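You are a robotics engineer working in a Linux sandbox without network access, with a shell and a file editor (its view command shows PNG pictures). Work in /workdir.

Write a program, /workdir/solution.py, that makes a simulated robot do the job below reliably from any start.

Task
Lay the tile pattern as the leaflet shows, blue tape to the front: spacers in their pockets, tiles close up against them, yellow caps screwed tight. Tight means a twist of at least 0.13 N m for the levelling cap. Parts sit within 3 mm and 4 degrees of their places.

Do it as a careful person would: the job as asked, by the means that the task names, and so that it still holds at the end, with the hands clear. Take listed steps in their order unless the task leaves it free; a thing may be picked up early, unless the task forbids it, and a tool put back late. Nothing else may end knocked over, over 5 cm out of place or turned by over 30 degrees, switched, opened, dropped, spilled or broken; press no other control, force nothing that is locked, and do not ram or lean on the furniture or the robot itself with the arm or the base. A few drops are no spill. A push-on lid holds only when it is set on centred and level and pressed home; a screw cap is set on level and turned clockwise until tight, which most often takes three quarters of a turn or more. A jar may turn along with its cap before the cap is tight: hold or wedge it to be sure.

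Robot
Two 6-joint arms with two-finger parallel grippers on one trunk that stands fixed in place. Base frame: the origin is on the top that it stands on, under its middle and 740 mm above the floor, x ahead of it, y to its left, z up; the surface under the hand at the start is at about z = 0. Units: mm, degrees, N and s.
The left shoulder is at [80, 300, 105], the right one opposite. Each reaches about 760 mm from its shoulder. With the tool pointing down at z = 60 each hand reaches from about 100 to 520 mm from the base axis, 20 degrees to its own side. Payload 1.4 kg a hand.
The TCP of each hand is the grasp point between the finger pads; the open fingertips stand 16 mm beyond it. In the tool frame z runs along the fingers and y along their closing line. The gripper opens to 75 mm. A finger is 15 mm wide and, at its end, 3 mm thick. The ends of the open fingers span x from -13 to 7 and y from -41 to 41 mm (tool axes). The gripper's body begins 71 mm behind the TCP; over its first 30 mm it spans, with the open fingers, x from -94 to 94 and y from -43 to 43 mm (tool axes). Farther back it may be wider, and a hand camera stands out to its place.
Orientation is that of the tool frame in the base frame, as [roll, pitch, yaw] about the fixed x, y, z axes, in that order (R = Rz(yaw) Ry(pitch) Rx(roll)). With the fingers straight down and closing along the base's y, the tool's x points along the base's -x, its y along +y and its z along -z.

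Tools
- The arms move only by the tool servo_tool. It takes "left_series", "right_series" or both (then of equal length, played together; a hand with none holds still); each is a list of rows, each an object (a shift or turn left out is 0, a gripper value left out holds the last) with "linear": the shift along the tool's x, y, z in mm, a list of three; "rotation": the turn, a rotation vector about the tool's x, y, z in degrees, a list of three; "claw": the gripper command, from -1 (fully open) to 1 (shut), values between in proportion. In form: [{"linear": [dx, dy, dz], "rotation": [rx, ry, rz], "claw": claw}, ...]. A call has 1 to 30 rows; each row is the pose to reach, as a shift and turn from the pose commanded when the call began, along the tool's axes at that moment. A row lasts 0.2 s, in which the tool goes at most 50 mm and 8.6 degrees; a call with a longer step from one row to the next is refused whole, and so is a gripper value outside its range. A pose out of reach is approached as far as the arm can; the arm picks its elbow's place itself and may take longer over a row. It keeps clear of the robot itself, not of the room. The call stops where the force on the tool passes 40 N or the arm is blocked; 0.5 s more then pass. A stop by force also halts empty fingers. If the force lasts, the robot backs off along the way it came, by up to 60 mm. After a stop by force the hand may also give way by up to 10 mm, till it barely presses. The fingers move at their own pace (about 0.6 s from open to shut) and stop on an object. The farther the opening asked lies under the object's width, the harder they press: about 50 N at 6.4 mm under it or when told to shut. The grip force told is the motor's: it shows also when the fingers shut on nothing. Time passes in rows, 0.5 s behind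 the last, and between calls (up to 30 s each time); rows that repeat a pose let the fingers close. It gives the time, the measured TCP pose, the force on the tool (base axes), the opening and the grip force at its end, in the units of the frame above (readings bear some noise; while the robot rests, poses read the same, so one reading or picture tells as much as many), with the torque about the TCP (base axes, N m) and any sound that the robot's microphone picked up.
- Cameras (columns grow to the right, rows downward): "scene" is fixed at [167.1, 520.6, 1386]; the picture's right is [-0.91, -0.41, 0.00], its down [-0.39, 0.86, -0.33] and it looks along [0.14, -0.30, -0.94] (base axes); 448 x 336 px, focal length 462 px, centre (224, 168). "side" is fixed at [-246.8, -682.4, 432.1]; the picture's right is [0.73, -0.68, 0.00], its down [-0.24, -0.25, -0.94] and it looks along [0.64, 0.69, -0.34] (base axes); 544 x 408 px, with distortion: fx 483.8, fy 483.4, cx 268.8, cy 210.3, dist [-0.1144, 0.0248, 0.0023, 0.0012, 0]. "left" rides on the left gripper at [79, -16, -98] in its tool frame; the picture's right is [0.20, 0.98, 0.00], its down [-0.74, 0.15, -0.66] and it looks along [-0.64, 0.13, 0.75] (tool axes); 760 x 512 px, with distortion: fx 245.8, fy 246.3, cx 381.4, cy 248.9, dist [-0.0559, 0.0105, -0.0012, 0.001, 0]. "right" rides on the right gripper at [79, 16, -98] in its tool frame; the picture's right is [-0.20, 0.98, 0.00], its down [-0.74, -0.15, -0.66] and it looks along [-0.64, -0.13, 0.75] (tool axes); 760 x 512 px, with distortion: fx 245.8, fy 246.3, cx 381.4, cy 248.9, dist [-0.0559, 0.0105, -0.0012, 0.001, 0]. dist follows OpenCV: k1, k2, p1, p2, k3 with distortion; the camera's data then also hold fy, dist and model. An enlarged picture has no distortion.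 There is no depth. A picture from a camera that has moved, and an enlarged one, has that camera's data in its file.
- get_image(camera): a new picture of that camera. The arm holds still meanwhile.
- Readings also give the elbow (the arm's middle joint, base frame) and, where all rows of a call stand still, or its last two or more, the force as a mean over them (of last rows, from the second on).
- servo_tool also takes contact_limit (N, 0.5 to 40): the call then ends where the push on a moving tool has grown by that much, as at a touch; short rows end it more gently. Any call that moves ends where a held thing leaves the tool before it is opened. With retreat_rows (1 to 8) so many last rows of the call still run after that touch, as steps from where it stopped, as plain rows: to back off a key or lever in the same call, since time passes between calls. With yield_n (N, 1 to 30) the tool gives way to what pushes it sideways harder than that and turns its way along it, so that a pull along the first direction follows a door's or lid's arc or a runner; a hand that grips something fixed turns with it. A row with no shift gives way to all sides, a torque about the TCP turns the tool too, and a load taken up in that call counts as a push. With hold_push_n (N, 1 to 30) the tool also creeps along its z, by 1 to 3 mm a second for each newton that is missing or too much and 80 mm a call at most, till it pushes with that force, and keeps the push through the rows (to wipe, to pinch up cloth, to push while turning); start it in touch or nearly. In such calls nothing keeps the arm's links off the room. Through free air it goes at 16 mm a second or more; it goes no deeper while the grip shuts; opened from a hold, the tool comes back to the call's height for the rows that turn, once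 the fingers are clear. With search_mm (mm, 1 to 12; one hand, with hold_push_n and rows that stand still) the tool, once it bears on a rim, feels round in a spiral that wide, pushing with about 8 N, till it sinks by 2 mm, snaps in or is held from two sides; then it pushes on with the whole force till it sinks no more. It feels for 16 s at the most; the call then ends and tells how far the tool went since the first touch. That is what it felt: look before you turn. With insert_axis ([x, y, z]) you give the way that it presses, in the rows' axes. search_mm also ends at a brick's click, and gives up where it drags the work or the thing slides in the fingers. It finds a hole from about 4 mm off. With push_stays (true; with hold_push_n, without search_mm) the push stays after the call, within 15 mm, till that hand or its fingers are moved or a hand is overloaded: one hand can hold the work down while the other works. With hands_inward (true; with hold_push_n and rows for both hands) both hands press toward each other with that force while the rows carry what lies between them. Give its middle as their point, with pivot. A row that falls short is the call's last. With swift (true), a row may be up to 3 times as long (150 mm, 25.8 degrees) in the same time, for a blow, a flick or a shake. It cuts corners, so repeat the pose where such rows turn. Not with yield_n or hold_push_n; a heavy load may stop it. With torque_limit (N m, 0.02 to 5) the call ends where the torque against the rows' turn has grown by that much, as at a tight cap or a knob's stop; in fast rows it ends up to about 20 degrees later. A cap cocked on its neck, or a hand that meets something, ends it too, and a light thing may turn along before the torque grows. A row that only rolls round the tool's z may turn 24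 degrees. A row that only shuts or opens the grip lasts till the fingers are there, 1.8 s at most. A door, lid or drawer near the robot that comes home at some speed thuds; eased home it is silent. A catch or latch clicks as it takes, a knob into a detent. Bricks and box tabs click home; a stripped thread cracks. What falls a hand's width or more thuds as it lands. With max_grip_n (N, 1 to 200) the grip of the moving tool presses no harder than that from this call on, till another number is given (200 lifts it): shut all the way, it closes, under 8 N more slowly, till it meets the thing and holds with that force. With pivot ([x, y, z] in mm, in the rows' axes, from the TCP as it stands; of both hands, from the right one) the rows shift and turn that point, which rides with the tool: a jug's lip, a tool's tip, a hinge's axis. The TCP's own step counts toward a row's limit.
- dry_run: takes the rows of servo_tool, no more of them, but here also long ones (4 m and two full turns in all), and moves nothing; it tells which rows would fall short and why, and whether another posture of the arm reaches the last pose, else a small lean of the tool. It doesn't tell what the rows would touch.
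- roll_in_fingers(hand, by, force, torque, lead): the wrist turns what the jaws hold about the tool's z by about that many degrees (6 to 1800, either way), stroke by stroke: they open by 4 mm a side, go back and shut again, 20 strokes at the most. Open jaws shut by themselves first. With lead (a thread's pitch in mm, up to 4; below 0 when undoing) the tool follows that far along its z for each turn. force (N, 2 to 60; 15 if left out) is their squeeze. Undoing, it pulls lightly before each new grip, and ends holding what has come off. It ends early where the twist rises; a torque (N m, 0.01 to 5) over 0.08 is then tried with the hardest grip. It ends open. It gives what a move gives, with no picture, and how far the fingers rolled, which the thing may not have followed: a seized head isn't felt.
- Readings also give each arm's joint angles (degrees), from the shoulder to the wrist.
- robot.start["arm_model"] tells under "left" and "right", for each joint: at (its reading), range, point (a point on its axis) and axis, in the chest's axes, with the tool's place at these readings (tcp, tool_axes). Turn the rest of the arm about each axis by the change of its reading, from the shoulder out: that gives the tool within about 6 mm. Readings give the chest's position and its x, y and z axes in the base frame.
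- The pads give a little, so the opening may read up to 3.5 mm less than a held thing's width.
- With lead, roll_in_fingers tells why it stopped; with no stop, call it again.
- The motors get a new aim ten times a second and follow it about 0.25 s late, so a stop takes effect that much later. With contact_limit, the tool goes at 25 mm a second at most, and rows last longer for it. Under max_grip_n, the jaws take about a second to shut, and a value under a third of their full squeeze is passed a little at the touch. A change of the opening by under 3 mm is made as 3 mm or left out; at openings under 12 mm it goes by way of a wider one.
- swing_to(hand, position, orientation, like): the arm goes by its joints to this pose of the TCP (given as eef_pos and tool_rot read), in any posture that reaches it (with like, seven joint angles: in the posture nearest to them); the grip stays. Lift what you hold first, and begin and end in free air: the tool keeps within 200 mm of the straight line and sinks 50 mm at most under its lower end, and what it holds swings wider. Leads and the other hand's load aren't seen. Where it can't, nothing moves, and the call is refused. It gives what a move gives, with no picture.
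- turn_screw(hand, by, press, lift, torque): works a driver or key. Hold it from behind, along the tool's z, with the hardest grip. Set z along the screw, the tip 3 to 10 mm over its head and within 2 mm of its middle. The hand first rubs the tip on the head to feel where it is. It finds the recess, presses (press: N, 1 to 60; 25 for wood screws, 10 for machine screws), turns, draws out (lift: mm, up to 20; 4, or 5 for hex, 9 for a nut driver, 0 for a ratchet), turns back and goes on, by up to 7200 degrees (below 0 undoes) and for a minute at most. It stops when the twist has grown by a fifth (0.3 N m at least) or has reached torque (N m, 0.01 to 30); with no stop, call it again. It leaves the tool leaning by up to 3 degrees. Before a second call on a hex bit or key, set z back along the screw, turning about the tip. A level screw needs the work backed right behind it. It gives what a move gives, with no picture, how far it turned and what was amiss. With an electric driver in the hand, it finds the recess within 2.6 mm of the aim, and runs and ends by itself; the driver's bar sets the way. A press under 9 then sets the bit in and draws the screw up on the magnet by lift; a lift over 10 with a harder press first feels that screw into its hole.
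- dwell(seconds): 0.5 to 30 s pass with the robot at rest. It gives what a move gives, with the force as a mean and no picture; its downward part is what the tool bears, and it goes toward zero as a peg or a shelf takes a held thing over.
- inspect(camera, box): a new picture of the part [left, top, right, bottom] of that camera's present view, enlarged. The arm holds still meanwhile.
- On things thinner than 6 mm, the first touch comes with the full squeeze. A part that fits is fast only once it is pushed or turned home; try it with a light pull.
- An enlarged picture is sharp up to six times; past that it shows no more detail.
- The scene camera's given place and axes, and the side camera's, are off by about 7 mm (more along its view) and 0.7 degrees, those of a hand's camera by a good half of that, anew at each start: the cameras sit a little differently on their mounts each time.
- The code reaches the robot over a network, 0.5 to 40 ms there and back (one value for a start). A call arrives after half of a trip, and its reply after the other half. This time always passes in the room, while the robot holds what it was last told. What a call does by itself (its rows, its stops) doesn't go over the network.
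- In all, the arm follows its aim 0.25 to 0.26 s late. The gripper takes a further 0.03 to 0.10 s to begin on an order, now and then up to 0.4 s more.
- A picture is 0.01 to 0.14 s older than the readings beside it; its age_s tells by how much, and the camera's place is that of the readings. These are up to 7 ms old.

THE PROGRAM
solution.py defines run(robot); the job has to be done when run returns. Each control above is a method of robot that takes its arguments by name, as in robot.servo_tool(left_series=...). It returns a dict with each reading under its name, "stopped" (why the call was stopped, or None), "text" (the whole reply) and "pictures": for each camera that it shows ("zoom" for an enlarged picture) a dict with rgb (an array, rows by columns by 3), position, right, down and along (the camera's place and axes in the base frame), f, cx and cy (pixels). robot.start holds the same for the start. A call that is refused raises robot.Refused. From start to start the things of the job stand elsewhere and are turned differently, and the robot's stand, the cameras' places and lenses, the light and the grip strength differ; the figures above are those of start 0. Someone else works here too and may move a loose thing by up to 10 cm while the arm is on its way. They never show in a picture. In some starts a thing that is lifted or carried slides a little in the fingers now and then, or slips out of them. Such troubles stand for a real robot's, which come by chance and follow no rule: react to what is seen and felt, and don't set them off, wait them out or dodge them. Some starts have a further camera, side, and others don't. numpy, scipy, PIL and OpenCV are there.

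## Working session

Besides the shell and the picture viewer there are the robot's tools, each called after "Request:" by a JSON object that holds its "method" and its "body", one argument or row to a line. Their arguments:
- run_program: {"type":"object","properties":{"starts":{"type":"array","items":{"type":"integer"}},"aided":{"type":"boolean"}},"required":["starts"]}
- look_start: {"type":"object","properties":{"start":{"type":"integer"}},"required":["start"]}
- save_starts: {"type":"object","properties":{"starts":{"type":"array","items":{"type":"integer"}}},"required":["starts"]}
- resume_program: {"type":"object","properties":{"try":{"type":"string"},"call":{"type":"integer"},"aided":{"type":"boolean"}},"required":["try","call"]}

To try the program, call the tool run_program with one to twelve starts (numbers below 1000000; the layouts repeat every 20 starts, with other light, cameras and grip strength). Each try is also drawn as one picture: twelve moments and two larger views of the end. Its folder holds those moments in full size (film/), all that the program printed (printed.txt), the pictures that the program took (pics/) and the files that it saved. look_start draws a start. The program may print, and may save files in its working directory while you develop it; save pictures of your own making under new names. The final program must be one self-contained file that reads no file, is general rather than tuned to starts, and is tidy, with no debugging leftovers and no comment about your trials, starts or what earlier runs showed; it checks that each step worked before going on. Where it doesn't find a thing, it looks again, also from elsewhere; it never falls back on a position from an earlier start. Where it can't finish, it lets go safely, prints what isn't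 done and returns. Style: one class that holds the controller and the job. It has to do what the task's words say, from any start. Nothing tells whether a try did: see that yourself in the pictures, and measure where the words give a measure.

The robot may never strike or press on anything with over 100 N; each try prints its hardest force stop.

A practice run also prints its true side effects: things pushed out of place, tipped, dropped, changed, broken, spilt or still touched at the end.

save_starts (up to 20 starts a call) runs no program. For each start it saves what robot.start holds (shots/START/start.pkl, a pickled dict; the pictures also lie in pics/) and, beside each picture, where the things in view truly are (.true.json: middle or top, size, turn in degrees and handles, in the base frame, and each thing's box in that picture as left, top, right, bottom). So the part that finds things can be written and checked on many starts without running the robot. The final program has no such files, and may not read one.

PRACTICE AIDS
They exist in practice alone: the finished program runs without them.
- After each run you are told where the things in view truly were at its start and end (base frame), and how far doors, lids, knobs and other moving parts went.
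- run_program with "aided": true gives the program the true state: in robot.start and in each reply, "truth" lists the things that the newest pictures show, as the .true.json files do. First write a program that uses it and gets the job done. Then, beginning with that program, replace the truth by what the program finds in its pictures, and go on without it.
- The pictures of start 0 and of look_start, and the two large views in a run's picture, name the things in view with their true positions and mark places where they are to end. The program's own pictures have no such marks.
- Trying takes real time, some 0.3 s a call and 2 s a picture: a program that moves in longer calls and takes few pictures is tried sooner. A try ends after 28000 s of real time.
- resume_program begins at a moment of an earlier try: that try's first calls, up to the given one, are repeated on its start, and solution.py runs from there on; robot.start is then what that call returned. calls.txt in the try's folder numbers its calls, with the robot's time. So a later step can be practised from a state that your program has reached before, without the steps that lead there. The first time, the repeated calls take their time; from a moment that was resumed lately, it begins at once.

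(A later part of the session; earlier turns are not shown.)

```bash
cd /workdir; cat src/f_look.py src/g_plan.py
```

```text
    # Looking

    def look(self, arm, points=None):
        """A picture from the hand: the whole of it, or the part that shows these points, enlarged."""
        camera = self.hand(arm) @ arm.camera
        if points is None:
            picture = self.robot.get_image(camera=arm.name)["pictures"][arm.name]
        else:
            pixels, size = project(arm.lens, apply(inv(camera), points)), arm.lens.size
            extent = size * np.clip((np.ptp(pixels, axis=0) / size).max(), 1 / 5, 0.9)
            corner = np.clip((pixels.min(0) + pixels.max(0) - extent) / 2, 0, size - extent)
            box = np.r_[corner, corner + extent].round().tolist()
            picture = self.robot.inspect(camera=arm.name, box=box)["pictures"]["zoom"]
        return make_view(picture, camera, posed(gripper_solids(self.opening(arm)), inv(arm.camera)))

    def look_closely(self, arm, kind, *poses, margin=8):
        cloud = SHAPES[kind].cloud
        box = grid(*zip(cloud.min(0) - [margin, margin, 0], cloud.max(0) + [margin, margin, 0]))
        return self.look(arm, np.concatenate([apply(pose, box) for pose in poses]))

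    def outlook(self, arm, spot, turn=0):
        """A pose from which the camera sees this spot clear of the fingers, or None."""
        point, choices = np.r_[spot, self.level], grid(span(100, 20), np.arange(0, 26, 5))
        toward = bearing(point - arm.foot)
        poses = yawed(toward + choices[:, 0]) @ pitched(-choices[:, 1]) @ DOWN
        poses[:, :3, 3] = point - poses[:, :3, :3] @ (arm.camera[:3, 3] + 230 * np.array([-0.33, 0, 0.944]))
        cost = strain(arm, poses) + choices[:, 1] + 0.12 * np.abs(choices[:, 0] - turn)
        cost[poses[:, 2, 3] < self.level + 70] = np.inf
        return poses[cost.argmin()] if cost.min() < np.inf else None

    # Calibrating

    def find_board(self):
        """Finds the board in the scene camera's picture, or else with the hands' cameras."""
        def views():
            picture = self.robot.get_image(camera="scene")["pictures"]["scene"]
            yield make_view(picture, camera_pose(picture))
            for spot, arm in itertools.product(grid([300, 400], [0, 120, -120]), self.arms.values()):
                pose = self.outlook(arm, spot)
                if pose is not None:
                    self.travel(arm, pose)
                    yield self.look(arm)

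        for view in views():
            fit = board_by_its_tape(view, self.level)
            if fit and fit.quality > 0.35:
                self.board = levelled(fit.pose)
                return
        raise RuntimeError("the board is not to be seen")

    def find_fingers(self, arm):
        """Learns how the camera sits on the hand from a picture of the open fingers."""
        hand = self.hand(arm)
        view = self.look(arm, apply(hand, grid([-12, 16], [-52, 52], [0, 24])))
        view.solids = []
        offsets = grid(span(12, 1.2), span(11, 1.2), span(14, 1.2), [0], [0], [0])
        fingers = [(finger_shape(self.opening(arm)), np.eye(4))]
        fit = locate([view], fingers, hand, offsets, 1.2, [8, 8, 8, 0.03, 0.03, 0.03], finest=0.4)
        if fit and fit.quality > 0.42:
            arm.camera, arm.fingers_found = inv(twist(fit.offset)) @ arm.camera, True

    def calibrate_arm(self, arm):
        """Looks at the board from various postures and fits the arm's model to what it saw."""
        for number, (turn, lean, roll, height, back) in enumerate(POSTURES):
            toward = bearing(self.board[:3, 3] - arm.foot)
            above = frame(*self.board[:3, 3] + [0, 0, height], toward)
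            poses = np.array([above @ frame(x=-nearer, yaw=-turn * SIDE[arm.name]) @ twist([-back, 0, 0, roll, -lean - more, 0]) @ DOWN
                              for more in (0, 8, 16) for nearer in range(0, 220, 10)])
            usable = strain(arm, poses) < np.inf
            if not usable.any():
                continue
            self.travel(arm, poses[usable.argmax()], opening=FULL_OPENING)
            if number > 1 and not arm.fingers_found:
                self.find_fingers(arm)
            view = self.look(arm)
            if len(arm.sightings) < 3:
                offsets = grid(span(60, 7), span(60, 7), span(12, 12), span(4, 4), span(4, 4), span(9, 3))
                fit = locate([view], alone("board"), self.board, offsets, 7, [40, 40, 20, 5, 5, 6], tries=6, finest=1.5)
            else:
                offsets = grid(span(18, 4), span(18, 4), span(8, 8), span(2, 2), span(2, 2), span(3, 1.5))
                fit = locate([view], alone("board"), self.board, offsets, 4, [15, 15, 10, 2, 2, 3], finest=1.5)
            if fit and fit.quality > 0.4:
                doubt = np.hypot(fit.doubt, [0.4, 0.4, 0.4, 0.08, 0.08, 0.08])
                arm.sightings.append(Record(angles=arm.motors - arm.play, board=inv(view.pose) @ fit.pose, doubt=doubt))
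                self.board = calibrate(self.arms.values(), self.board)
                self.level = self.board[2, 3]
        if not is_calibrated(arm):
            raise RuntimeError(f"the {arm.name} arm can't be calibrated")

    # Finding the parts

    def survey(self, spot, turn=0):
        """Notes the parts that can be seen about this spot."""
        arm = self.arms["left" if spot[1] > 0 else "right"]
        pose = self.outlook(arm, spot, turn)
        if pose is None:
            return
        self.travel(arm, pose, opening=FULL_OPENING)
        view, noted = self.look(arm), []
        if any(hint.sure and norm(spot - hint.pose[:2, 3]) < 220 for hint in self.hints):
            self.note_strays(arm, view, spot)
        for found in parts_in(view, self.level - BOARD_THICKNESS):
            near = [part for part in self.parts if same_spot(part, found)]
            known = min(near, key=lambda part: norm(part.pose[:2, 3] - found.pose[:2, 3]), default=None)
            if known is None and not found.sure:
                self.hints.append(found)
            elif known is None:
                self.parts.append(found)
                noted.append(found)
            elif found.sure and not known.slot and not known.stray and not any(known is part for part in noted):
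                add_hues(known, found.hues)
                if found.clarity > 0.9 * known.clarity:
                    known.pose, known.clarity = found.pose, found.clarity
                noted.append(known)

    def note_strays(self, arm, view, spot):
        """Takes enlarged looks at what may be a lost part; that may have fallen over, or lie on something."""
        for part in self.parts:
            if part.stray and not part.slot and norm(part.pose[:2, 3] - spot) < 40:
                add_hues(part, glaze_hues(view, part.pose))
        over_board = (np.abs(apply(inv(self.board), np.r_[spot, 0]))[:2] < [168, 115]).all()
        looks = []
        for kind, guess in likely_places(view, self.level if over_board else self.level - BOARD_THICKNESS, spot, 105):
            if kind in self.missing_kinds() and looks.count(kind) < 4 and not any(lies_at(part, kind, guess) for part in self.parts):
                looks.append(kind)
                zoom = self.look_closely(arm, kind, guess, margin=25)
                pose = locate_fallen(zoom, kind, guess)
                if pose is not None and not any(lies_at(part, kind, pose) for part in self.parts):
                    self.parts.append(seen_part(zoom, kind, pose, True, 0, stray=True))

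    def is_doubtful(self, part):
        """Whether a loose part was seen at this very spot twice before, and could not be had."""
        return not part.slot and sum(norm(part.pose[:2, 3] - spot) < 8 for spot in self.letdowns) > 1

    def count(self, sort):
        return sum(sort_of(part) == sort and not self.is_doubtful(part) for part in self.parts)

    def missing(self):
        return [sort for sort, count in STOCK.items() if self.count(sort) < count]

    def missing_kinds(self):
        return {sort if sort in GRIP else "tile" for sort in self.missing()}

    def forget(self, *parts, dropped=False):
        """These parts are not where they were, or were dropped there; the search for them begins there."""
        for part in parts:
            self.parts = [other for other in self.parts if other is not part]
            part.clarity = len(self.hints) + 1
            self.hints.append(part)
            if not dropped:
                self.letdowns.append(part.pose[:2, 3])
        self.stock_known = False

    def review_colours(self):
        """Glare makes a glaze look pale, so pale tiles get a look from both sides while there are too many of them."""
        for turn, part in itertools.product((70, -70), self.parts):
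            if sort_of(part) == "cream" and not part.slot and turn not in part.sides and self.count("cream") > STOCK["cream"]:
                part.sides.append(turn)
                self.survey(part.pose[:2, 3], turn)

    def search(self, turn):
        """Looks till no part is missing: from three sides where there are hints of one, then from one side everywhere."""
        kinds = self.missing_kinds()
        hints = [hint for hint in self.hints if hint.kind in kinds]
        hints = [hint for hint in hints if hint.sure] or [hint for hint in hints if not any(same_spot(hint, part) for part in self.parts)]
        spots = np.array([hint.pose[:2, 3] for hint in hints]).reshape(-1, 2)
        first = list(spots[peaks(spots, np.array([hint.clarity for hint in hints]), 60, 4)])
        kin = [part.pose[:2, 3] for part in self.parts if part.kind in kinds and not self.on_board(part)]
        middle = first[0] if first else np.mean(kin, 0) if kin else self.board[:2, 3]
        everywhere = sorted(grid([240, 370, 500], self.board[1, 3] + span(420, 140)), key=lambda spot: norm(spot - middle))
        for side, spot in [*itertools.product((0, 65, -65), first), *itertools.product([0], everywhere)]:
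            self.review_colours()
            if self.missing():
                self.survey(spot, turn + side)

    def take_stock(self, step):
        """Searches once for whatever is missing, and again from other sides for what this step needs."""
        def lacking():
            return {slot.sort for slot in step if not slot.part} - {sort_of(part) for part in self.parts if not part.slot}

        for turn in (0, 70, -70, 35, -35):
            if lacking() or not self.stock_known:
                self.search(turn)
                self.stock_known = True
        if lacking():
            raise LookupError(f"a {step[0].kind} is nowhere to be seen")
        if not self.missing():
            self.hints = []

    # Seeing things close by

    def on_board(self, part):
        return part.in_hand is None and (np.abs(inv(self.board) @ part.pose[:, 3])[:2] < [168, 115]).all()

    def blockers(self, *ignored):
        """The solids of all parts but these."""
        others = [part for part in self.parts if not any(part is one for one in ignored)]
        return [planes for part in others for planes in posed(SHAPES[part.kind].solids, part.pose)]

    def sight_board(self, views, ignored=None):
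        """Finds the board anew, with what lies on it, as seen from where the hand is now."""
        riders = [part for part in self.parts if self.on_board(part)]
        shown = [part for part in riders if part is not ignored]
        pieces = alone("board") + [(SHAPES[part.kind], inv(self.board) @ part.pose) for part in shown]
        best = Record(quality=0.25, pose=None)
        for reach, grain, lift, tilt in ((6, 2, 4, 1), (24, 4, 12, 2), (110, 6, 8, 2)):
            if best.quality < (0.5 if reach < 100 else 0.38):
                offsets = grid(span(reach, grain), span(reach, grain), span(lift, max(grain, 3)), [0], [0], span(reach / 5, grain / 2))
                spread = [reach, reach, lift, tilt, tilt, reach / 4]
                fit = locate(views, pieces, self.board, offsets, grain, spread, self.blockers(*shown), tries=2 * tilt, finest=0.7)
                best = fit if fit and fit.quality > best.quality + 0.04 else best
        if best.pose is None:
            raise RuntimeError("the board is not where it was")
        for part in riders:
            part.pose = best.pose @ inv(self.board) @ part.pose
        self.board = best.pose

    def sight_part(self, views, part, reach, tilt=1.0, level=None):
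        """Finds a part that lies within reach of where it is thought to be, or flat at this level over the board."""
        kind, grain = part.kind, max(1.5, reach / 7)
        guess, lift = (part.pose, 4) if level is None else (self.board @ levelled(inv(self.board) @ part.pose, level), 0.3)
        turn = {"tile": 0.7 * reach, "spacer": 1.5 * reach, "cap": 0.01}[kind]
        tilts = span(2 * tilt, 5)
        offsets = grid(span(reach, grain), span(reach, grain), span(lift * reach / 8, 2 * grain), tilts, tilts, span(turn, 2 * grain))
        spread = np.array([reach, reach, lift, tilt, tilt, turn])
        blockers = self.blockers(part) + posed(SHAPES["board"].solids, self.board) * (level is not None)
        fit = locate(views, alone(kind), guess, offsets, grain, spread, blockers, tries=3)
        if not fit or fit.quality < (0.4 if norm(fit.offset[:2]) < 8 else 0.55):
            return False
        part.pose = polish(views, alone(kind), fit, guess, spread, blockers).pose
        return True

    def sight_held(self, arm, views):
        """Finds how the held part sits in the fingers."""
        part, hand = arm.held, self.hand(arm)
        pinch = frame(z=GRIP[part.kind].tips + 4, yaw=bearing(inv(part.in_hand)[:3, 1]) - 90)
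        spin = {"tile": 1, "spacer": 10, "cap": 0.01}[part.kind]
        pieces, guess, spread = [(SHAPES[part.kind], inv(pinch))], hand @ part.in_hand @ pinch, np.array([5, 2, 5, 1.5, 8, spin])
        offsets = grid(span(9, 1.5), span(3, 1.5), np.arange(-9, 4, 1.5), [0], span(15, 3.75), span(spin, 5))
        blockers = self.blockers(part) + posed(SHAPES["board"].solids, self.board)
        searches = ((offsets[offsets[:, 4] == 0], 1), (offsets, 1.5))
        fit = best_of(locate(views, pieces, guess, starts, grain, spread, blockers, tries=3) for starts, grain in searches)
        if not fit or fit.quality < 0.3:
            raise RuntimeError(f"the {part.kind} is not seen in the fingers")
        part.pose = polish(views, pieces, fit, guess, spread, blockers).pose @ inv(pinch)
        part.in_hand = inv(hand) @ part.pose
        self.confirm_colour(views[0], part)

    def confirm_colour(self, view, part):
        sort = sort_of(part)
        add_hues(part, glaze_hues(view, part.pose))
        if sort_of(part) != sort:
            raise RuntimeError("the tile has another colour")

    # Planning

    def efforts(self, arm, part, pose, rise, opening, *ignored, grips=None):
        """What each grip on a part at this pose costs the arm, by heading and lean; infinite where it can't be had."""
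        grips = grips_on(part.kind) if grips is None else grips
        hands = pose @ grips.reshape(-1, 4, 4)
        if norm(pose[:2, 3] - arm.foot[:2]) > 640:
            return np.full(grips.shape[:-2], np.inf)
        cost = np.maximum(strain(arm, hands), strain(arm, frame(z=rise + 6) @ hands))
        others = [other for other in self.parts if not any(other is one for one in (part, *ignored))]
        rails = SHAPES["board"].cloud[SHAPES["board"].cloud[:, 2] > 5]
        points = np.concatenate([apply(self.board, rails)] + [apply(other.pose, SHAPES[other.kind].cloud) for other in others])
        tips = grips @ [0, 0, FINGERTIP, 1]
        local = apply(inv(pose), points)
        points = points[(norm(local, axis=1) < 170) & (local[:, 2] > tips[..., 2].min() + 1.5)]
        cost += np.where(in_the_way(hands, opening, points, 1), np.inf, 10.0 * in_the_way(hands, opening, points, 7))
        return cost.reshape(grips.shape[:-2]) + 0.5 * tilt_of(grips @ DOWN) + 0.6 * norm(tips[..., :2], axis=-1)

    def reluctance(self, arm, kind, headings):
        """What speaks against each heading of a grip by this arm, after those that have just failed."""
        tried = [route.heading for route in self.failed_routes if route.arm is arm and route.kind == kind]
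        return 2 * (arm is not self.active) + 4 * len(tried) + 8 * np.array([[tried.count(heading)] for heading in range(headings)])

    def route(self, part, start, place, rise):
        """The cheapest way for one arm to carry a part from a pose to a place on the board."""
        grip, best = GRIP[part.kind], Record(cost=np.inf)
        grips = grips_on(part.kind, span(32, 8) if part.stray and part.kind == "tile" else [0])
        for opening, arm in itertools.product((grip.wide, grip.loose), self.arms.values()):
            taking = self.efforts(arm, part, start, 0, opening, grips=grips) + 30 * (opening < grip.wide)
            taking += self.reluctance(arm, part.kind, len(taking))
            if taking.min() >= best.cost:
                continue
            setting = self.efforts(arm, part, self.board @ place, rise, grip.loose, *self.neighbours(part, place), grips=grips)
            costs = np.array([taking + np.roll(setting, -turn * len(setting) // grip.alike, 0) for turn in range(grip.alike)])
            turn, heading, lean = np.unravel_index(costs.argmin(), costs.shape)
            if costs.min() < best.cost:
                best = Record(cost=costs.min(), arm=arm, kind=part.kind, heading=heading, grip=grips[heading, lean],
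                              opening=opening, rise=rise, place=place @ frame(yaw=turn * 360 / grip.alike))
        return best

    def neighbours(self, part, place):
        """What a part at this place is meant to lie close to: the laid tiles, or the spacer under a cap."""
        if part.kind == "tile":
            return [other for other in self.parts if other.kind == "tile" and other.slot]
        middle = (self.board @ place)[:2, 3]
        return [other for other in self.parts if part.kind == "cap" and other.kind == "spacer" and norm(other.pose[:2, 3] - middle) < 5]

    def resting_places(self, part):
        """Free places on the board, or for a cap on a tile, where a part may wait; those between the arms come first."""
        others = [other for other in self.parts if other is not part and self.on_board(other)]
        if part.kind == "cap":
            places = [levelled(inv(self.board) @ other.pose, HEIGHT["tile"]) for other in others if other.kind == "tile" and other.slot]
            others = [other for other in others if other.kind != "tile"]
        elif part.kind == "spacer":
            places = [frame(u, v) for u, v in grid(span(110, 55), span(80, 80)) if abs(u) != 55 or v]
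        else:
            places = [frame(u, v, 0, yaw) for u, v, yaw in grid(span(90, 45), [-80, 80], span(20, 20))]
            places += [frame(u, v, 0, yaw) for u, v, yaw in grid([-108, 108], [-55, 0, 55], [60, 90, 120])]
        points = np.concatenate([np.full((1, 3), 1000.0)] + [apply(inv(self.board) @ other.pose, SHAPES[other.kind].cloud) for other in others])
        size = SHAPES[part.kind].cloud.max(0)[:2]
        places = [place for place in places if (np.abs(apply(inv(place), points))[:, :2] > size + [6, 9]).any(1).all()
                  and (np.abs(apply(place, rectangle(*size, 0)))[:, :2] < [152, 125]).all()]
        return sorted(places, key=lambda place: max(norm((self.board @ place)[:2, 3] - arm.foot[:2]) for arm in self.arms.values()))

    def relay(self, part, slot):
        """The first half of the cheapest way to a slot by a resting place."""
        best, total, count = None, np.inf, 0
        for place in self.resting_places(part):
            first = self.route(part, part.pose, place, 13)
            cost = first.cost + (self.route(part, self.board @ place, slot.place, slot.rise).cost if first.cost < np.inf else 0)
            if cost < total:
                best, total = first, cost
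            count += cost < np.inf
            if count == 8:
                break
        return best

    def righting(self, part):
        """The cheapest way to grip a fallen part and to let it go over a resting place, upright enough to land on its foot."""
        grip, leans, best = GRIP[part.kind], np.arange(0, 49, 8), Record(cost=np.inf)
        waist = frame(*apply(part.pose, [0, 0, WAIST[part.kind].height]), bearing(part.pose[:3, 2]))
        turns = yawed(np.arange(0, 360, 15))[:, None, None]
        grips, drops = grips_across(part.kind, leans[:5]), turns @ grips_across(part.kind, -leans)
        tilt_left = np.abs(tilt_of(part.pose) - leans[:5, None] - leans)
        for opening, arm in itertools.product((grip.wide, grip.loose), self.arms.values()):
            taking = self.efforts(arm, part, waist, 0, opening, grips=grips) + 30 * (opening < grip.wide)
            taking += self.reluctance(arm, part.kind, len(taking))
            for place in self.resting_places(part)[:6] if taking.min() < best.cost else []:
                spot = self.board @ place @ frame(z=38)
                setting = self.efforts(arm, part, spot, 0, grip.loose, grips=drops) + 8 * (spot @ turns)[..., 0, 0]
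                costs = taking[..., None] + setting[:, :, None] + 2 * tilt_left
                turn, heading, lean, tip = np.unravel_index(costs.argmin(), costs.shape)
                if costs.min() < best.cost:
                    best = Record(cost=costs.min(), arm=arm, kind=part.kind, heading=heading, opening=opening,
                                  grip=inv(part.pose) @ waist @ grips[heading, lean], release=spot @ drops[turn, heading, tip])
        return best

    def next_move(self, step):
        """Shares the loose parts out among the open slots; gives a part, its slot in this step and the way to go."""
        slots = [slot for slots in self.steps for slot in slots if slot.part is None and slot.kind == step[0].kind]
        parts = [part for part in self.parts if part.kind == step[0].kind and not part.slot and not has_fallen(part)]
        urgent = [part.stray or self.on_board(part) for part in parts]
        routes = [[self.route(part, part.pose, slot.place, slot.rise) if sort_of(part) == slot.sort else None for part in parts]
                  for slot in slots]
        costs = np.array([[min(route.cost, 100) if route else 1e4 for route in row] for row in routes]).reshape(len(slots), len(parts))
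        costs += [150 * self.is_doubtful(part) for part in parts]
        costs -= 200 * np.outer([any(slot is one for one in step) for slot in slots], urgent)
        shares = set(zip(*linear_sum_assignment(costs)))
        moves = [((i, j) not in shares, route.cost < np.inf, not urgent[j], slots[i].place[0, 3] == 0, route.cost, i, j)
                 for i, row in enumerate(routes) for j, route in enumerate(row) if route and any(slots[i] is slot for slot in step)]
        for *_, cost, i, j in sorted(moves):
            route = routes[i][j] if cost < np.inf else self.relay(parts[j], slots[i])
            if route:
                return parts[j], slots[i] if cost < np.inf else None, route
        wanted = {slot.sort for slot in step if not slot.part}
        self.forget(*[part for part in self.parts if sort_of(part) in wanted and not part.slot])
        raise RuntimeError(f"no {step[0].kind} can be brought to its place")

    def stroke_for(self, slot):
        """The arm that turns a slot's cap best, its grip at the start of a stroke and how far the stroke goes."""
        best = Record(cost=np.inf)
        for arm in self.arms.values():
            costs = self.efforts(arm, slot.part, self.board @ slot.home, 30, GRIP["cap"].loose, *self.neighbours(slot.part, slot.home))
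            for count in range(4, 15):
                worst = np.max([np.roll(costs, back, 0) for back in range(count)], 0) - 6 * count + 8 * (arm is not self.active)
                if worst.min() < best.cost:
                    grip = grips_on("cap")[np.unravel_index(worst.argmin(), worst.shape)]
                    best = Record(cost=worst.min(), arm=arm, grip=frame(z=2) @ grip, sweep=15 * (count - 1))
        if best.cost == np.inf:
            raise RuntimeError("the cap can't be turned")
        return best
```

```bash
cd /workdir; cat src/h_work.py src/z_run.py
```

```text
    # Taking and setting down

    def take(self, part, route):
        """Grips a part after a close look at it."""
        arm, kind = route.arm, part.kind
        self.travel(arm, frame(z=HEIGHT[kind] - GRIP[kind].tips + 22) @ part.pose @ route.grip, opening=route.opening)
        view = self.look_closely(arm, kind, part.pose, margin=16)
        if not self.sight_part([view], part, *((9, 4) if tilt_of(part.pose) > 5 else (14, 1))):
            self.forget(part)
            raise RuntimeError(f"the {kind} is not where it was")
        self.confirm_colour(view, part)
        self.aim(arm, part.pose @ route.grip, 2)
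        self.set_fingers(arm, 0, max_grip_n=200)
        if not self.holds(arm, part):
            self.forget(part)
            raise RuntimeError(f"the fingers missed the {kind}")
        in_hand = inv(self.hand(arm)) @ part.pose
        part.in_hand = frame(y=-apply(in_hand, [0, 0, GRIP[kind].tips])[1]) @ in_hand
        arm.held, arm.taken_at = part, Record(hand=self.hand(arm), pose=self.hand(arm) @ part.in_hand)

    def holds(self, arm, part):
        return -5 < self.opening(arm) - GRIP[part.kind].width < 3

    def sight_both(self, arm, place):
        """Sees the held part and the board; gives the hand's pose that has the part at the place."""
        part = arm.held
        if not self.holds(arm, part):
            raise RuntimeError(f"the {part.kind} has slipped out of the fingers")
        part.pose = self.hand(arm) @ part.in_hand
        views = [self.look(arm), self.look_closely(arm, part.kind, part.pose, self.board @ place)]
        self.sight_board(views)
        self.sight_held(arm, views[1:])
        return self.board @ place @ inv(part.in_hand)

    def lower(self, arm, place, top, bottom, allowed):
        """Taps the held part down from top to bottom over a place, till the hand gets within allowed of the bottom."""
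        part, bias = arm.held, np.zeros(2)
        for attempt in range(12):
            goal = self.sight_both(arm, place) if attempt % 3 == 2 else self.board @ place @ inv(part.in_hand)
            self.move(arm, frame(*bias, top) @ goal, frame(*bias, top) @ goal, frame(*bias, bottom) @ goal, step=5)
            landed = (self.hand(arm) @ part.in_hand - self.board @ place)[:3, 3]
            if landed[2] < bottom + allowed:
                return
            bias = np.clip(bias - 0.5 * landed[:2], -3, 3)
            self.move(arm, frame(z=top - landed[2]) @ levelled(self.hand(arm) @ part.in_hand) @ inv(part.in_hand))
        raise RuntimeError(f"the {part.kind} does not go down")

    def set_down(self, arm, place, rise, press):
        """Lowers the held part from that height into a place on the board, aiming press beyond it, and lets go once it is down."""
        part = arm.held
        approach = OVER_STEMS if part.kind == "tile" else rise
        self.travel(arm, frame(z=approach + 5) @ levelled(self.board, self.level) @ place @ inv(part.in_hand))
        if approach > rise:
            goal = self.sight_both(arm, place)
            self.move(arm, frame(z=approach + 5) @ goal, frame(z=rise + 5) @ goal)
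        self.aim(arm, frame(z=rise) @ self.sight_both(arm, place), 1.6)
        if rise > 20:
            self.lower(arm, place, rise, rise - 11, 4.5)
            rise = min(rise - 11, 13)
        tips_below = max(-apply(inv(part.in_hand), [7, 0, FINGERTIP])[2], 0)
        self.lower(arm, place, rise, tips_below - press, press + 2.4)
        self.let_go(arm)
        self.check(arm, part, place[2, 3])

    def let_go(self, arm):
        """Opens the fingers and lifts them clear."""
        part, kind = arm.held, arm.held.kind
        part.pose = self.hand(arm) @ part.in_hand
        self.set_fingers(arm, GRIP[kind].loose)
        arm.held = part.in_hand = None
        self.lift(arm, HEIGHT[kind] - GRIP[kind].tips + 22)

    def lift(self, arm, height):
        self.move(arm, frame(z=height) @ true_chain(arm, arm.goal[None])[0][0])

    def check(self, arm, part, level):
        """Measures where a part lies on the board, at about this level; looks again from higher up if need be."""
        for reach, tilt in ((6, 3), (14, 6)):
            views = [self.look(arm), self.look_closely(arm, part.kind, part.pose, margin=reach + 2)]
            self.sight_board(views, part)
            if part.kind == "tile" and self.sight_part(views[1:], part, reach, 0.15, level) or self.sight_part(views[1:], part, reach, tilt):
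                return
            self.lift(arm, 20)
        if not part.slot:
            self.forget(part)
        raise RuntimeError(f"the {part.kind} is not where it was set down")

    def offset(self, part, place):
        """A part's shift from a place, its turn from it and its tilt."""
        pose = inv(self.board @ place) @ part.pose
        return pose[:3, 3], wrap(yaw_of(pose), 360 / GRIP[part.kind].alike) * (part.kind != "cap"), tilt_of(pose)

    def sits(self, part, place, slack=0):
        shift, turn, tilt = self.offset(part, place)
        return norm(shift[:2]) < 2.4 + slack and shift[2] < 2.2 and abs(turn) < 3.2 + slack and tilt < 3.5 + slack

    # Pushing and screwing home

    def push_home(self, slot):
        """Pushes a tile of an outer row against its spacers with the shut fingers; if it jams, at the end that lags."""
        part, side = slot.part, np.sign(slot.home[1, 3])
        lag, last_gap = 1.8 if slot.home[0, 3] else 3.5, np.inf
        for _ in range(6):
            shift, turn, _ = self.offset(part, slot.home)
            gap, slope = side * shift[1], side * np.radians(turn)
            if gap + 45 * slope * -np.sign(slot.home[0, 3] or -slope) < 0.7 and gap < 1.1 and abs(turn) < 2:
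                return
            jammed = gap > last_gap - 0.5 and abs(turn) > 1
            along = 34 * np.sign(slope) if jammed else np.clip(1040 * slope / max(gap, 0.5), -34, 34)
            way = gap + slope * along + lag
            touch = self.board @ slot.home @ frame(shift[0] + along + np.clip(along, -5, 5), side * (28.6 + gap + slope * along), 1)
            start, near, end = (touch @ frame(y=side * y) for y in (5, 0.5, -way))
            costs = {hand: np.maximum(self.efforts(arm, part, start, 8, 0), self.efforts(arm, part, end, 0, 0)) + 20 * (arm is not self.active)
                     for hand, arm in self.arms.items()}
            hand = min(costs, key=lambda name: costs[name].min())
            if costs[hand].min() == np.inf:
                raise RuntimeError("the tile can't be pushed")
            arm, grip = self.arms[hand], grips_on("tile")[np.unravel_index(costs[hand].argmin(), costs[hand].shape)]
            above = frame(z=26) @ start @ grip
            if arm is not self.active or norm(untwist(inv(above) @ self.hand(arm)) / [1, 1, 1, 0.3, 0.3, 0.3]) > 90:
                self.travel(arm, above, opening=0)
                self.check(arm, part, 0)
                continue
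            self.move(arm, above, opening=0)
            self.aim(arm, start @ grip, 1.6)
            self.move(arm, near @ grip, end @ grip, end @ grip, step=2.5)
            self.move(arm, end @ frame(y=4 * side) @ grip, above)
            part.pose = self.board @ slot.home @ frame(shift[0], side * gap / 3, 0, yaw_of(inv(self.board @ slot.home) @ part.pose) - turn)
            self.check(arm, part, 0)
            lag, last_gap = min(lag + 0.8, 4), gap

    def turn_cap(self, stroke, axis, turns, **options):
        """Takes the hand about a cap's axis through these clockwise turns, along the thread; gives the torque on it."""
        poses = [axis @ frame(z=-CAP_PITCH * turn / 360, yaw=-turn) @ stroke.grip for turn in turns]
        self.follow(stroke.arm, self.joints_for(stroke.arm, poses, None, 4), **options)
        return self.reply[stroke.arm.name + "_ft_torque"][2]

    def screw_down(self, slot):
        """Spins a cap down in long strokes with a light grip, then tightens it degree by degree with a firm one."""
        cap, stroke = slot.part, self.stroke_for(slot)
        arm, heights, drags, stopped = stroke.arm, [np.inf], [], False
        self.travel(arm, frame(z=30) @ self.board @ levelled(inv(self.board) @ cap.pose, yaw=0) @ stroke.grip, opening=GRIP["cap"].loose)
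        self.check(arm, cap, None)
        for _ in range(40):
            axis, height = self.board @ levelled(inv(self.board) @ cap.pose, yaw=0), self.offset(cap, slot.home)[0][2]
            if norm(self.miss(arm, axis @ stroke.grip)[:3]) > 2.2:
                self.aim(arm, axis @ stroke.grip, 2)
            if height < 2 and (stopped or height > heights[-1] - 0.4):
                turned = self.tighten(stroke, axis, max(np.median(drags), 0.03))
                if turned < stroke.sweep:
                    break
            elif len(heights) > 5 and height > heights[-5] - 0.8:
                if height > CAP_SEAT - 1.5:
                    cap.slot = slot.part = None
                raise RuntimeError("the cap does not run down")
            else:
                turned, stopped = self.spin(stroke, axis)
            heights.append(height)
            self.set_fingers(arm, GRIP["cap"].loose)
            back = np.r_[np.arange(turned - 10, 0, -20), 0, 0, 0]
            sunk = frame(z=-min(CAP_PITCH * turned / 360, height))
            drags.append(-self.turn_cap(stroke, sunk @ axis, back, swift=True))
            cap.pose = sunk @ cap.pose
            if not self.sight_part([self.look_closely(arm, "cap", cap.pose)], cap, 5, 2):
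                raise RuntimeError("the cap is not seen on its spacer")
        else:
            raise RuntimeError("the cap does not get tight")
        self.set_fingers(arm, GRIP["cap"].loose)
        self.lift(arm, 30)
        self.check(arm, cap, None)

    def spin(self, stroke, axis):
        """One stroke with a grip that slips before it does harm; gives how far it went and whether the twist stopped it."""
        self.set_fingers(stroke.arm, 0, max_grip_n=10)
        turns = np.r_[2, 6, 12, 20, np.linspace(32, stroke.sweep, max(stroke.sweep - 10, 0) // 13)]
        try:
            self.turn_cap(stroke, frame(z=-1) @ axis, turns, swift=True, torque_limit=0.15)
        except RuntimeError as stop:
            if "torque" not in str(stop):
                raise
            heading = bearing((axis @ stroke.grip)[:3, 1]) - bearing(self.hand(stroke.arm)[:3, 1])
            return wrap(heading - 90) + 90, True
        return stroke.sweep, False

    def tighten(self, stroke, axis, drag):
        """Turns on till the twist, less the wrist's own drag, is enough; gives how far that was."""
        self.set_fingers(stroke.arm, 0, max_grip_n=40)
        turned, twist_felt = 0, 0
        while twist_felt < CAP_TWIST and turned < stroke.sweep:
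            turned += 1.2 if twist_felt > 0.04 or turned < 5 else 3
            twist_felt = self.turn_cap(stroke, frame(z=-1) @ axis, [turned] * 4) - drag
            if twist_felt > CAP_TWIST - 0.02:
                twist_felt = np.mean([self.turn_cap(stroke, frame(z=-1) @ axis, [turned]) for _ in range(4)]) - drag
        return turned

    # The job

    def bring(self, part, slot, route):
        """Carries a part along a route, and sees that it sits at its slot's place, if it has one."""
        self.failed_routes.append(route)
        self.take(part, route)
        self.set_down(route.arm, route.place, route.rise, 4 if slot else 0)
        if slot:
            if not self.sits(part, slot.place, 3 * (slot.place != slot.home).any()):
                raise RuntimeError(f"the {part.kind} does not sit in its place")
            part.slot, slot.part = slot, part
        self.failed_routes = []

    def stand_up(self, part, route):
        """Turns a fallen part upright in the air and lets it go just over a resting place, where it is then looked for."""
        self.failed_routes.append(route)
        self.take(part, route)
        self.travel(route.arm, route.release)
        self.let_go(route.arm)
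        self.forget(part, dropped=True)

    def finish(self, slot):
        """Pushes or screws a part home, and sees that it sits there."""
        if slot.kind == "cap":
            self.screw_down(slot)
        elif slot.kind == "tile" and slot.home[1, 3]:
            self.push_home(slot)
        if not self.sits(slot.part, slot.home):
            raise RuntimeError(f"the {slot.kind} is not home")
        shift, turn, _ = self.offset(slot.part, slot.home)
        slot.part.pose = self.board @ slot.home @ frame(*shift[:2] / 2, 0, turn / 2)
        slot.done = True

    def put_back(self, arm):
        """Sets the held part down where it was taken."""
        part, taken = arm.held, arm.taken_at
        self.travel(arm, frame(z=14) @ taken.hand)
        self.move(arm, taken.hand, taken.hand, step=5)
        self.let_go(arm)
        part.pose = taken.pose

    def recover(self):
        """Frees both hands after a setback."""
        for arm in self.arms.values():
            part = arm.held
            if part and self.holds(arm, part):
                self.put_back(arm)
            elif part:
                part.pose, part.in_hand, arm.held = self.hand(arm) @ part.in_hand, None, None
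                self.forget(part, dropped=True)
            elif arm is self.active and 3 < self.opening(arm) < 70:
                self.set_fingers(arm, min(self.opening(arm) + 10, FULL_OPENING))

    def persist(self, action, *arguments):
        """Does an action; after a setback, frees the hands and takes it up again."""
        for attempt in range(8):
            try:
                if attempt:
                    self.recover()
                return action(*arguments)
            except (RuntimeError, self.robot.Refused) as setback:
                reason = setback
                print("Setback:", reason)
        raise RuntimeError(reason)

    def advance(self, step):
        """Does the next thing that one of the leaflet's steps needs."""
        unfinished = [slot for slot in step if slot.part and not slot.done]
        if unfinished:
            return self.finish(unfinished[0])
        self.take_stock(step)
        for part in filter(has_fallen, self.parts):
            route = self.righting(part)
            if route.cost < np.inf:
                return self.stand_up(part, route)
        return self.bring(*self.next_move(step))

    def do_step(self, step):
        for _ in range(6 * len(step)):
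            self.persist(self.advance, step)
            if all(slot.done for slot in step):
                return
        raise RuntimeError(f"the {step[0].kind}s don't get to their places")

    def prepare(self):
        """Finds the board, calibrates both arms on it, and then finds the parts."""
        for arm in self.arms.values():
            self.park(arm)
        if self.board is None:
            self.find_board()
        for arm in self.arms.values():
            if not is_calibrated(arm):
                self.calibrate_arm(arm)
        for side in (-1, 1):
            for x, y in ((130, 260), (130, 410), (30, 410), (-70, 410), (-70, 260), (30, 260)):
                self.survey(self.board[:2, 3] + [x, side * y])

    def withdraw(self):
        self.recover()
        for arm in sorted(self.arms.values(), key=lambda arm: arm is not self.active):
            self.park(arm)

    def work(self):
        """Does the job, and tells what is left undone."""
        try:
            self.persist(self.prepare)
            for step in self.steps:
                self.do_step(step)
        except Exception as reason:
            print("Gave up:", reason)
        try:
            self.persist(self.withdraw)
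        except RuntimeError as reason:
            print("The hands may not be clear:", reason)
        left = [f"{slot.sort} at {slot.home[:2, 3]}" for step in self.steps for slot in step if not slot.done]
        print("Not done: " + ", ".join(left) if left else "All parts are home and the caps are tight.")


def run(robot):
    TileSetter(robot).work()
```

```bash
cd /workdir; cat tmp/bs.py; echo ------; cat dev/mock.py; echo ------; cat dev/harness.py; echo -----; cat dev/build.sh; cat dev/e7.py dev/e16.py dev/e15.py; ls runs 2>/dev/null | tail -20; ls
```

```text
import sys,pickle,numpy as np,glob
sys.path.insert(0,'/workdir')
np.set_printoptions(precision=1,suppress=True,linewidth=200)
import solution as S
run=sys.argv[1]
L=pickle.load(open(f'runs/{run}/log.pkl','rb'))
last=None; view=None
for e in L['log']:
    if e['kind']=='view': view=e
    if e['kind']=='fit' and e['by']=='sight_board' and e['fit']:
        p=e['fit']['pose']; a=view['arm']
        print(e['tags'][0][0],a['name'][0],'q %.2f'%e['fit']['quality'],p[:3,3],S.untwist(S.inv(S.levelled(p))@p)[3:5],'%.1f'%S.yaw_of(p),'joints',a['motors'].round(), view['held'] and view['held']['kind'])
------
# python3 dev/mock.py run call 'code' : runs code on a snapshot with an ideal robot and ideal vision (catches python errors)
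import sys,pickle,base64,glob,os
os.chdir('/workdir')
src=''.join(open(f).read() for f in sorted(glob.glob('src/[a-y]_*.py')))+open('dev/harness.py').read()
exec(compile(src,'all','exec')); open('tmp/all.py','w').write(src)
D=pickle.load(open(glob.glob(f'runs/{sys.argv[1]}')[0]+'/log.pkl','rb')); n=int(sys.argv[2]) or max(D['snaps'])
class Mock:
    class Refused(Exception): pass
    def __init__(s): s.start={}; s.t=0
    def bind(s,j):
        s.j=j; s.cmd={h:a.command.copy() for h,a in j.arms.items()}; s.q={h:a.motors.copy() for h,a in j.arms.items()}; s.w={h:75. for h in j.arms}; s.c=dict(s.w); s.sag={h:a.sag.copy() for h,a in j.arms.items()}; j.reply=s.rep()
    def rep(s,**k):
        r=dict(t=s.t,stopped=None,text='',pictures={})
        for h,a in s.j.arms.items():
            P=chain(a,s.q[h][None])[0][0]; q=np.zeros(7); q[JOINTS]=s.q[h]
            r.update({h+'_eef_pos':P[:3,3],h+'_tool_rot':Rotation.from_matrix(P[:3,:3]).as_euler('xyz',degrees=True),h+'_joint angles':q.round(1),h+'_gripper_width':s.w[h],h+'_ft_force':np.zeros(3),h+'_ft_torque':np.array([0,0,.25*(getattr(s,'grip',0)==40 and s.w[h]<30)]),h+'_grip_force':0})
        r.update(k); return r
    def servo_tool(s,**k):
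        s.grip=k.get('max_grip_n',getattr(s,'grip',0))
        for h,a in s.j.arms.items():
            rows=k.get(h+'_series')
            if not rows: continue
            assert 1<=len(rows)<=30
            c0=s.cmd[h]; last=np.eye(4)
            for row in rows:
                T=twist(np.r_[row.get('linear',[0]*3),row.get('rotation',[0]*3)]); d=untwist(inv(last)@T); last=T
                pace=3 if k.get('swift') else 1; assert norm(d[:3])<=50*pace and (norm(d[3:])<=8.6*pace or norm(d[3:5])<1e-6 and norm(d[3:])<=24),d
                s.cmd[h]=c0@T; q,room=solve(a,s.cmd[h][None],s.q[h]+s.sag[h],chain); q=q[0]-s.sag[h]
                s.q[h]=np.clip(s.q[h],q-FRICTION,q+FRICTION); s.t+=.2
                if 'claw' in row: s.c[h]=(1-row['claw'])*37.5
            tcp=s.j.hand(a)[:3,3]; near=[GRIP[p.kind].width-1.5 for p in sorted(s.j.parts,key=lambda p:-p.pose[2,3]) if p is a.held or norm(p.pose[:2,3]-tcp[:2])<14 and tcp[2]-p.pose[2,3]<HEIGHT[p.kind]+16]
            s.w[h]=max([s.c[h]]+near[:1])
        s.t+=.5; return s.rep()
    def pic(s): return dict(rgb=np.zeros((512,760,3)),f=246,cx=380,cy=256)
    def get_image(s,camera): return s.rep(pictures={camera:s.pic()})
    def inspect(s,camera,box): assert 0<=box[0]<box[2]<=760 and 0<=box[1]<box[3]<=512,box; return s.rep(pictures={'zoom':s.pic()})
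    def dwell(s,seconds): s.t+=seconds; return s.rep()
    def roll_in_fingers(s,**k): s.t+=10; return s.rep(text='tight')
def _locate(views,pieces,guess,offsets,grain,spread,blockers=(),**k):
    assert np.asarray(offsets).shape[1]==6 and len(spread)==6
    return Record(pose=guess,offset=np.zeros(6),quality=.8,seen=100,doubt=np.ones(6)*.1,merit=3)
def polish(views,pieces,fit,*a,**k): return fit
def glaze_hues(v,p): return np.array([1,-1.])
m=Mock(); j=start_dev(m,Dev,base64.b64encode(D['snaps'][n]),n); m.bind(j)
if not hasattr(j,'stock_known'):
    j.stock_known=True; j.failed_routes=[]; old=j.steps; j.steps=leaflet_steps()
    for a,b in zip(sum(old,[]),sum(j.steps,[])):
        if a.part: b.part=a.part; b.done=True; a.part.slot=b
    for a in j.arms.values(): a.fingers_found=True
j.letdowns=getattr(j,'letdowns',[])
for p in j.parts: p.sides=[]
try: exec(sys.argv[3])
finally:
    if len(sys.argv)>4: print(''.join('[%d %.0fs] %s\n' % (e['n'], e['t'], e['text']) for e in LOG if e['kind'] == 'note' and sys.argv[4] in e['text']))
    print('end t %.0f calls %d cpu %.0f'%(m.t,j.robot.n,time.process_time()))
------


# ---- development harness (not part of the final program)
import pickle, time, traceback
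np.set_printoptions(precision=2, suppress=True, linewidth=200)
LOG = []; PICS = []; TRUTH = []
class Spy:
    def __init__(s, robot): s._r = robot; s.start = robot.start; s.Refused = robot.Refused; s.n = 0; s.last = None; s.drop = None; s.limit = 1e9
    def __getattr__(s, name):
        f = getattr(s._r, name)
        def call(**k):
            if name == 'servo_tool' and s.drop:
                rows = k.get('left_series') or k['right_series']; rows[-3]['claw'] = s.drop; rows[-1]['claw'] = 1; s.drop = None
            if s.n > getattr(s, 'limit', 1e9): raise SystemError('enough calls')
            r = f(**k); s.n += 1; s.last = r
            if r.get('truth'): TRUTH.append((s.n, [f.name for f in traceback.extract_stack()[-9:-1]], r['truth']))
            if name in ('get_image', 'inspect'): s.pic = (s.n, 'zoom' if name == 'inspect' else k['camera']); PICS.append(s.pic)
            else:
                LOG.append(dict(kind='call', n=s.n, name=name, k=k, r={a: b for a, b in r.items() if a not in ('pictures', 'truth')}))
                if r['stopped'] and 'torque' not in r['stopped']: print('   STOP', s.n, r['stopped'])
            return r
        return call
JOB = None
_print = print
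def print(*a, **k):
    if a and isinstance(a[0], str) and a[0] == 'Setback:' and JOB: return JOB.setback(a[1])
    _print(*a, **k)
_make_view, _locate, _refine = make_view, locate, refine
def make_view(picture, pose, solids=()):
    v = _make_view(picture, pose, solids); v.tag = getattr(JOB.robot, 'pic', None) if JOB else None; return v
def locate(views, pieces, guess, offsets, grain, spread, blockers=(), **k):
    t = time.process_time(); f = _locate(views, pieces, guess, offsets, grain, spread, blockers, **k)
    names = [next((n for n, s in SHAPES.items() if s is p[0]), 'other') for p in pieces]
    LOG.append(dict(kind='fit', tags=[v.tag for v in views], pieces=list(zip(names, [p[1] for p in pieces])), guess=guess, fit=f and dict(vars(f)), grain=grain, spread=spread,
                    cpu=time.process_time() - t, by=traceback.extract_stack(limit=3)[-2].name, blockers=[b.astype(np.float32) for b in blockers]))
    return f
_fallen = locate_fallen
def locate_fallen(view, kind, guess):
    t = time.process_time(); p = _fallen(view, kind, guess); LOG.append(dict(kind='cand', tag=view.tag, what=kind, pose=guess, got=p, cpu=time.process_time() - t)); return p
def armstate(a): return {k: (v.copy() if isinstance(v, np.ndarray) else v) for k, v in vars(a).items() if k in ('name', 'model', 'sag', 'drive', 'play', 'command', 'motors', 'camera')}
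import copy, base64
def f1(v): return ' '.join('%.1f' % x for x in np.ravel(v))
def snapshot(j):
    d = {k: v for k, v in vars(j).items() if k not in ('robot', 'reply')}
    for a in j.arms.values(): a.lens.image = None; a.lens.maps = {}
    return pickle.dumps(d)
SNAPS = {}
class Dev(TileSetter):
    def snap(s): SNAPS[s.robot.n] = snapshot(s)
    def look(s, arm, *a, **k):
        v = super().look(arm, *a, **k)
        LOG.append(dict(kind='view', tag=v.tag, pose=v.pose, arm=armstate(arm), opening=s.opening(arm), board=s.board, note=getattr(s, 'note', ''), held=arm.held and dict(kind=arm.held.kind, in_hand=arm.held.in_hand)))
        return v
    def follow(s, arm, path, **k):
        before = armstate(arm); drop = getattr(s, 'drop', None)
        if drop and arm.held and len(path) > 8:
            s.drop = None; n = min(drop if drop >= 1 else max(int(drop * len(path)), 4), 26); s.robot.drop = 1 - 2 * min(s.opening(arm) + 16, 75) / 75
            d, s.robot.drop = s.robot.drop, None
            if n > 11: super().follow(arm, path[:n - 8], **k)
            s.robot.drop = d; super().follow(arm, path[n - 8 if n > 11 else 0:n + 2], **k); s.set_fingers(arm, 0); s.note_('DROP', arm.held.kind, 'row', n, 'of', len(path), f1(s.hand(arm)[:3, 3]))
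            raise RuntimeError('the held thing left the tool (test)')
        try: super().follow(arm, path, **k)
        finally: LOG.append(dict(kind='follow', n=s.robot.n, before=before, after=armstate(arm), goal=np.array(path[-1]), k=k, rows=len(path), by=traceback.extract_stack(limit=3)[-3].name))
    def say(s, *a): print('[%d %.0fs]' % (s.robot.n, s.reply['t']), *a)
    def note_(s, *a): LOG.append(dict(kind='note', n=s.robot.n, t=s.reply['t'], text=' '.join(str(x) for x in a)))
    def aim(s, arm, target, within, **k):
        n = s.robot.n; super().aim(arm, target, within, **k); s.note_('  aim x%d' % (s.robot.n - n), f1(s.miss(arm, target)))
    def lower(s, arm, place, *a):
        n = s.robot.n
        try: super().lower(arm, place, *a)
        finally: s.note_('  lower', a, 'calls', s.robot.n - n, f1(untwist(inv(s.board @ place) @ s.hand(arm) @ arm.held.in_hand)), 'F', f1(s.reply[arm.name + '_ft_force']))
    def take(s, part, route):
        arm = route.arm; before = part.pose; super().take(part, route); s.note_('  took; seen off', f1(untwist(inv(before) @ part.pose)), 'width %.1f' % s.opening(arm))
    def sight_both(s, arm, place):
        p = arm.held; a, b = p.in_hand, s.board; r = super().sight_both(arm, place); q = [e['fit']['quality'] for e in LOG if e['kind'] == 'fit' and e['fit']][-2:]
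        s.note_('  sight q %.2f %.2f' % tuple(q), 'inhand', f1(untwist(inv(a) @ p.in_hand)), '| board', f1(untwist(inv(b) @ s.board)), '| off', f1(untwist(inv(s.board @ place) @ p.pose)), '| F', f1(s.reply[arm.name + '_ft_force'])); return r
    def check(s, arm, part, level):
        super().check(arm, part, level); q = [e['fit']['quality'] for e in LOG if e['kind'] == 'fit' and e['fit']][-2:]
        s.note_('  check q %.2f %.2f' % tuple(q), f1(untwist(inv(s.board) @ part.pose)))
    def bring(s, part, slot, route):
        s.note_('bring', sort_of(part), f1(part.pose[:2, 3]), route.arm.name, 'cost %.0f' % route.cost, 'lean %.0f' % tilt_of(route.grip @ DOWN), 'to', f1(route.place[:3, 3]), '' if slot else 'RELAY')
        super().bring(part, slot, route)
    def finish(s, slot):
        if slot.kind == 'cap' or slot.kind == 'tile' and slot.home[1, 3]: s.snap()
        super().finish(slot); s.note_('  done', *[f1(x) for x in s.offset(slot.part, slot.home)])
    def stroke_for(s, slot):
        r = super().stroke_for(slot); s.note_('  stroke', r.arm.name, 'sweep', r.sweep, 'lean %.0f cost %.0f' % (tilt_of(r.grip @ DOWN), r.cost)); return r
    def spin(s, stroke, axis):
        a = stroke.arm; m = s.miss(a, axis @ stroke.grip); r = super().spin(stroke, axis)
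        s.note_('  spin at', f1((inv(s.board) @ axis)[:3, 3] - [0, 0, 9]), 'miss', f1(m[:3]), '-> %.0f' % r[0], r[1], 'T %.2f w %.1f' % (s.reply[a.name + '_ft_torque'][2], s.opening(a))); return r
    def tighten(s, stroke, axis, drag):
        n = len(LOG); r = super().tighten(stroke, axis, drag)
        s.note_('  tighten at', f1((inv(s.board) @ axis)[:3, 3] - [0, 0, 9]), 'drag %.2f turned %.0f' % (drag, r), ' '.join('%.2f' % e['r'][stroke.arm.name + '_ft_torque'][2] for e in LOG[n:] if e['kind'] == 'call')); return r
    def next_move(s, step): s.snap(); return super().next_move(step)
    def survey(s, spot, turn=0):
        super().survey(spot, turn); s.note_('survey', f1(spot), turn, len(s.parts), 'missing', s.missing())
    def stand_up(s, part, route):
        s.snap(); s.say('stand up', part.kind, f1(part.pose[:3, 3]), 'tilt %.0f dir %.0f' % (tilt_of(part.pose), bearing(part.pose[:3, 2])), route.arm.name, 'h', route.heading, 'cost %.0f lean %.0f, %.0f left %.0f' % (route.cost, tilt_of(part.pose @ route.grip @ DOWN), tilt_of(route.release @ DOWN), tilt_of(route.release @ inv(route.grip))), 'at', f1(route.release[:3, 3]))
        super().stand_up(part, route)
    def note_strays(s, arm, view, spot):
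        n, c = len(s.parts), s.robot.n; super().note_strays(arm, view, spot); LOG.append(dict(kind='truth', tag=view.tag, truth=s.robot.last.get('truth')))
        if len(s.parts) > n: s.say('strays after %d zooms' % (s.robot.n - c), *['| %s %s yaw %.0f tilt %.0f' % (sort_of(p), f1(p.pose[:3, 3]), yaw_of(p.pose), tilt_of(p.pose)) for p in s.parts[n:]])
    def setback(s, e): s.say('SETBACK', str(e)[:90]); s.note_('SETBACK', e)
def start_dev(robot, cls, snap=None, n=0):
    global JOB
    if snap:
        JOB = cls.__new__(cls); vars(JOB).update(pickle.loads(base64.b64decode(snap))); JOB.robot = Spy(robot); JOB.robot.n = n; JOB.reply = robot.start
    else: JOB = cls(Spy(robot))
    for p in JOB.parts + JOB.hints: p.stray = getattr(p, 'stray', False); p.sides = getattr(p, 'sides', [])
    JOB.letdowns = getattr(JOB, 'letdowns', [])
    JOB.robot.pic = (0, 'scene'); return JOB
def save_log():
    if TRUTH: pickle.dump(TRUTH, open('truth.pkl', 'wb'))
    pickle.dump(dict(log=LOG, pics=PICS, start={k: v for k, v in JOB.robot.start.items() if k != 'pictures'}, board=JOB.board, snaps=SNAPS,
                     arms={h: {k: v for k, v in vars(a).items() if k != 'lens'} for h, a in JOB.arms.items()}, parts=JOB.parts), open('log.pkl', 'wb'))
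    open('notes.txt', 'w').write(''.join('[%d %.0fs] %s\n' % (e['n'], e['t'], e['text']) for e in LOG if e['kind'] == 'note'))
-----
cd /workdir; cat src/[a-y]_*.py dev/harness.py "$@" > solution.py; python3 -m py_compile solution.py
def run(robot):
    j=start_dev(robot,Dev)
    try: j.work(); j.say('end')
    except Exception: print(traceback.format_exc()[-900:])
    finally: save_log()
def run(robot):
    j=start_dev(robot,Dev); j.robot.limit=400
    try: j.work(); j.say('end')
    except Exception: print(traceback.format_exc()[-100:])
    finally: save_log()
def run(robot):
    j=start_dev(robot,Dev,SNAP,SNAPN)
    try:
        j.do_step(j.steps[3]); j.persist(j.withdraw); j.say('end')
    except Exception: print(traceback.format_exc()[-900:])
    finally: save_log()
032_start522
032_start538
033_start516
034_start600
034_start601
034_start602
034_start603
034_start604
034_start605
034_start606
034_start607
034_start608
034_start609
034_start616
034_start618
035_start402
035_start601
035_start602
035_start609
035_start618
__pycache__
dev
pics
runs
shots
solution.py
src
start0
tmp
```

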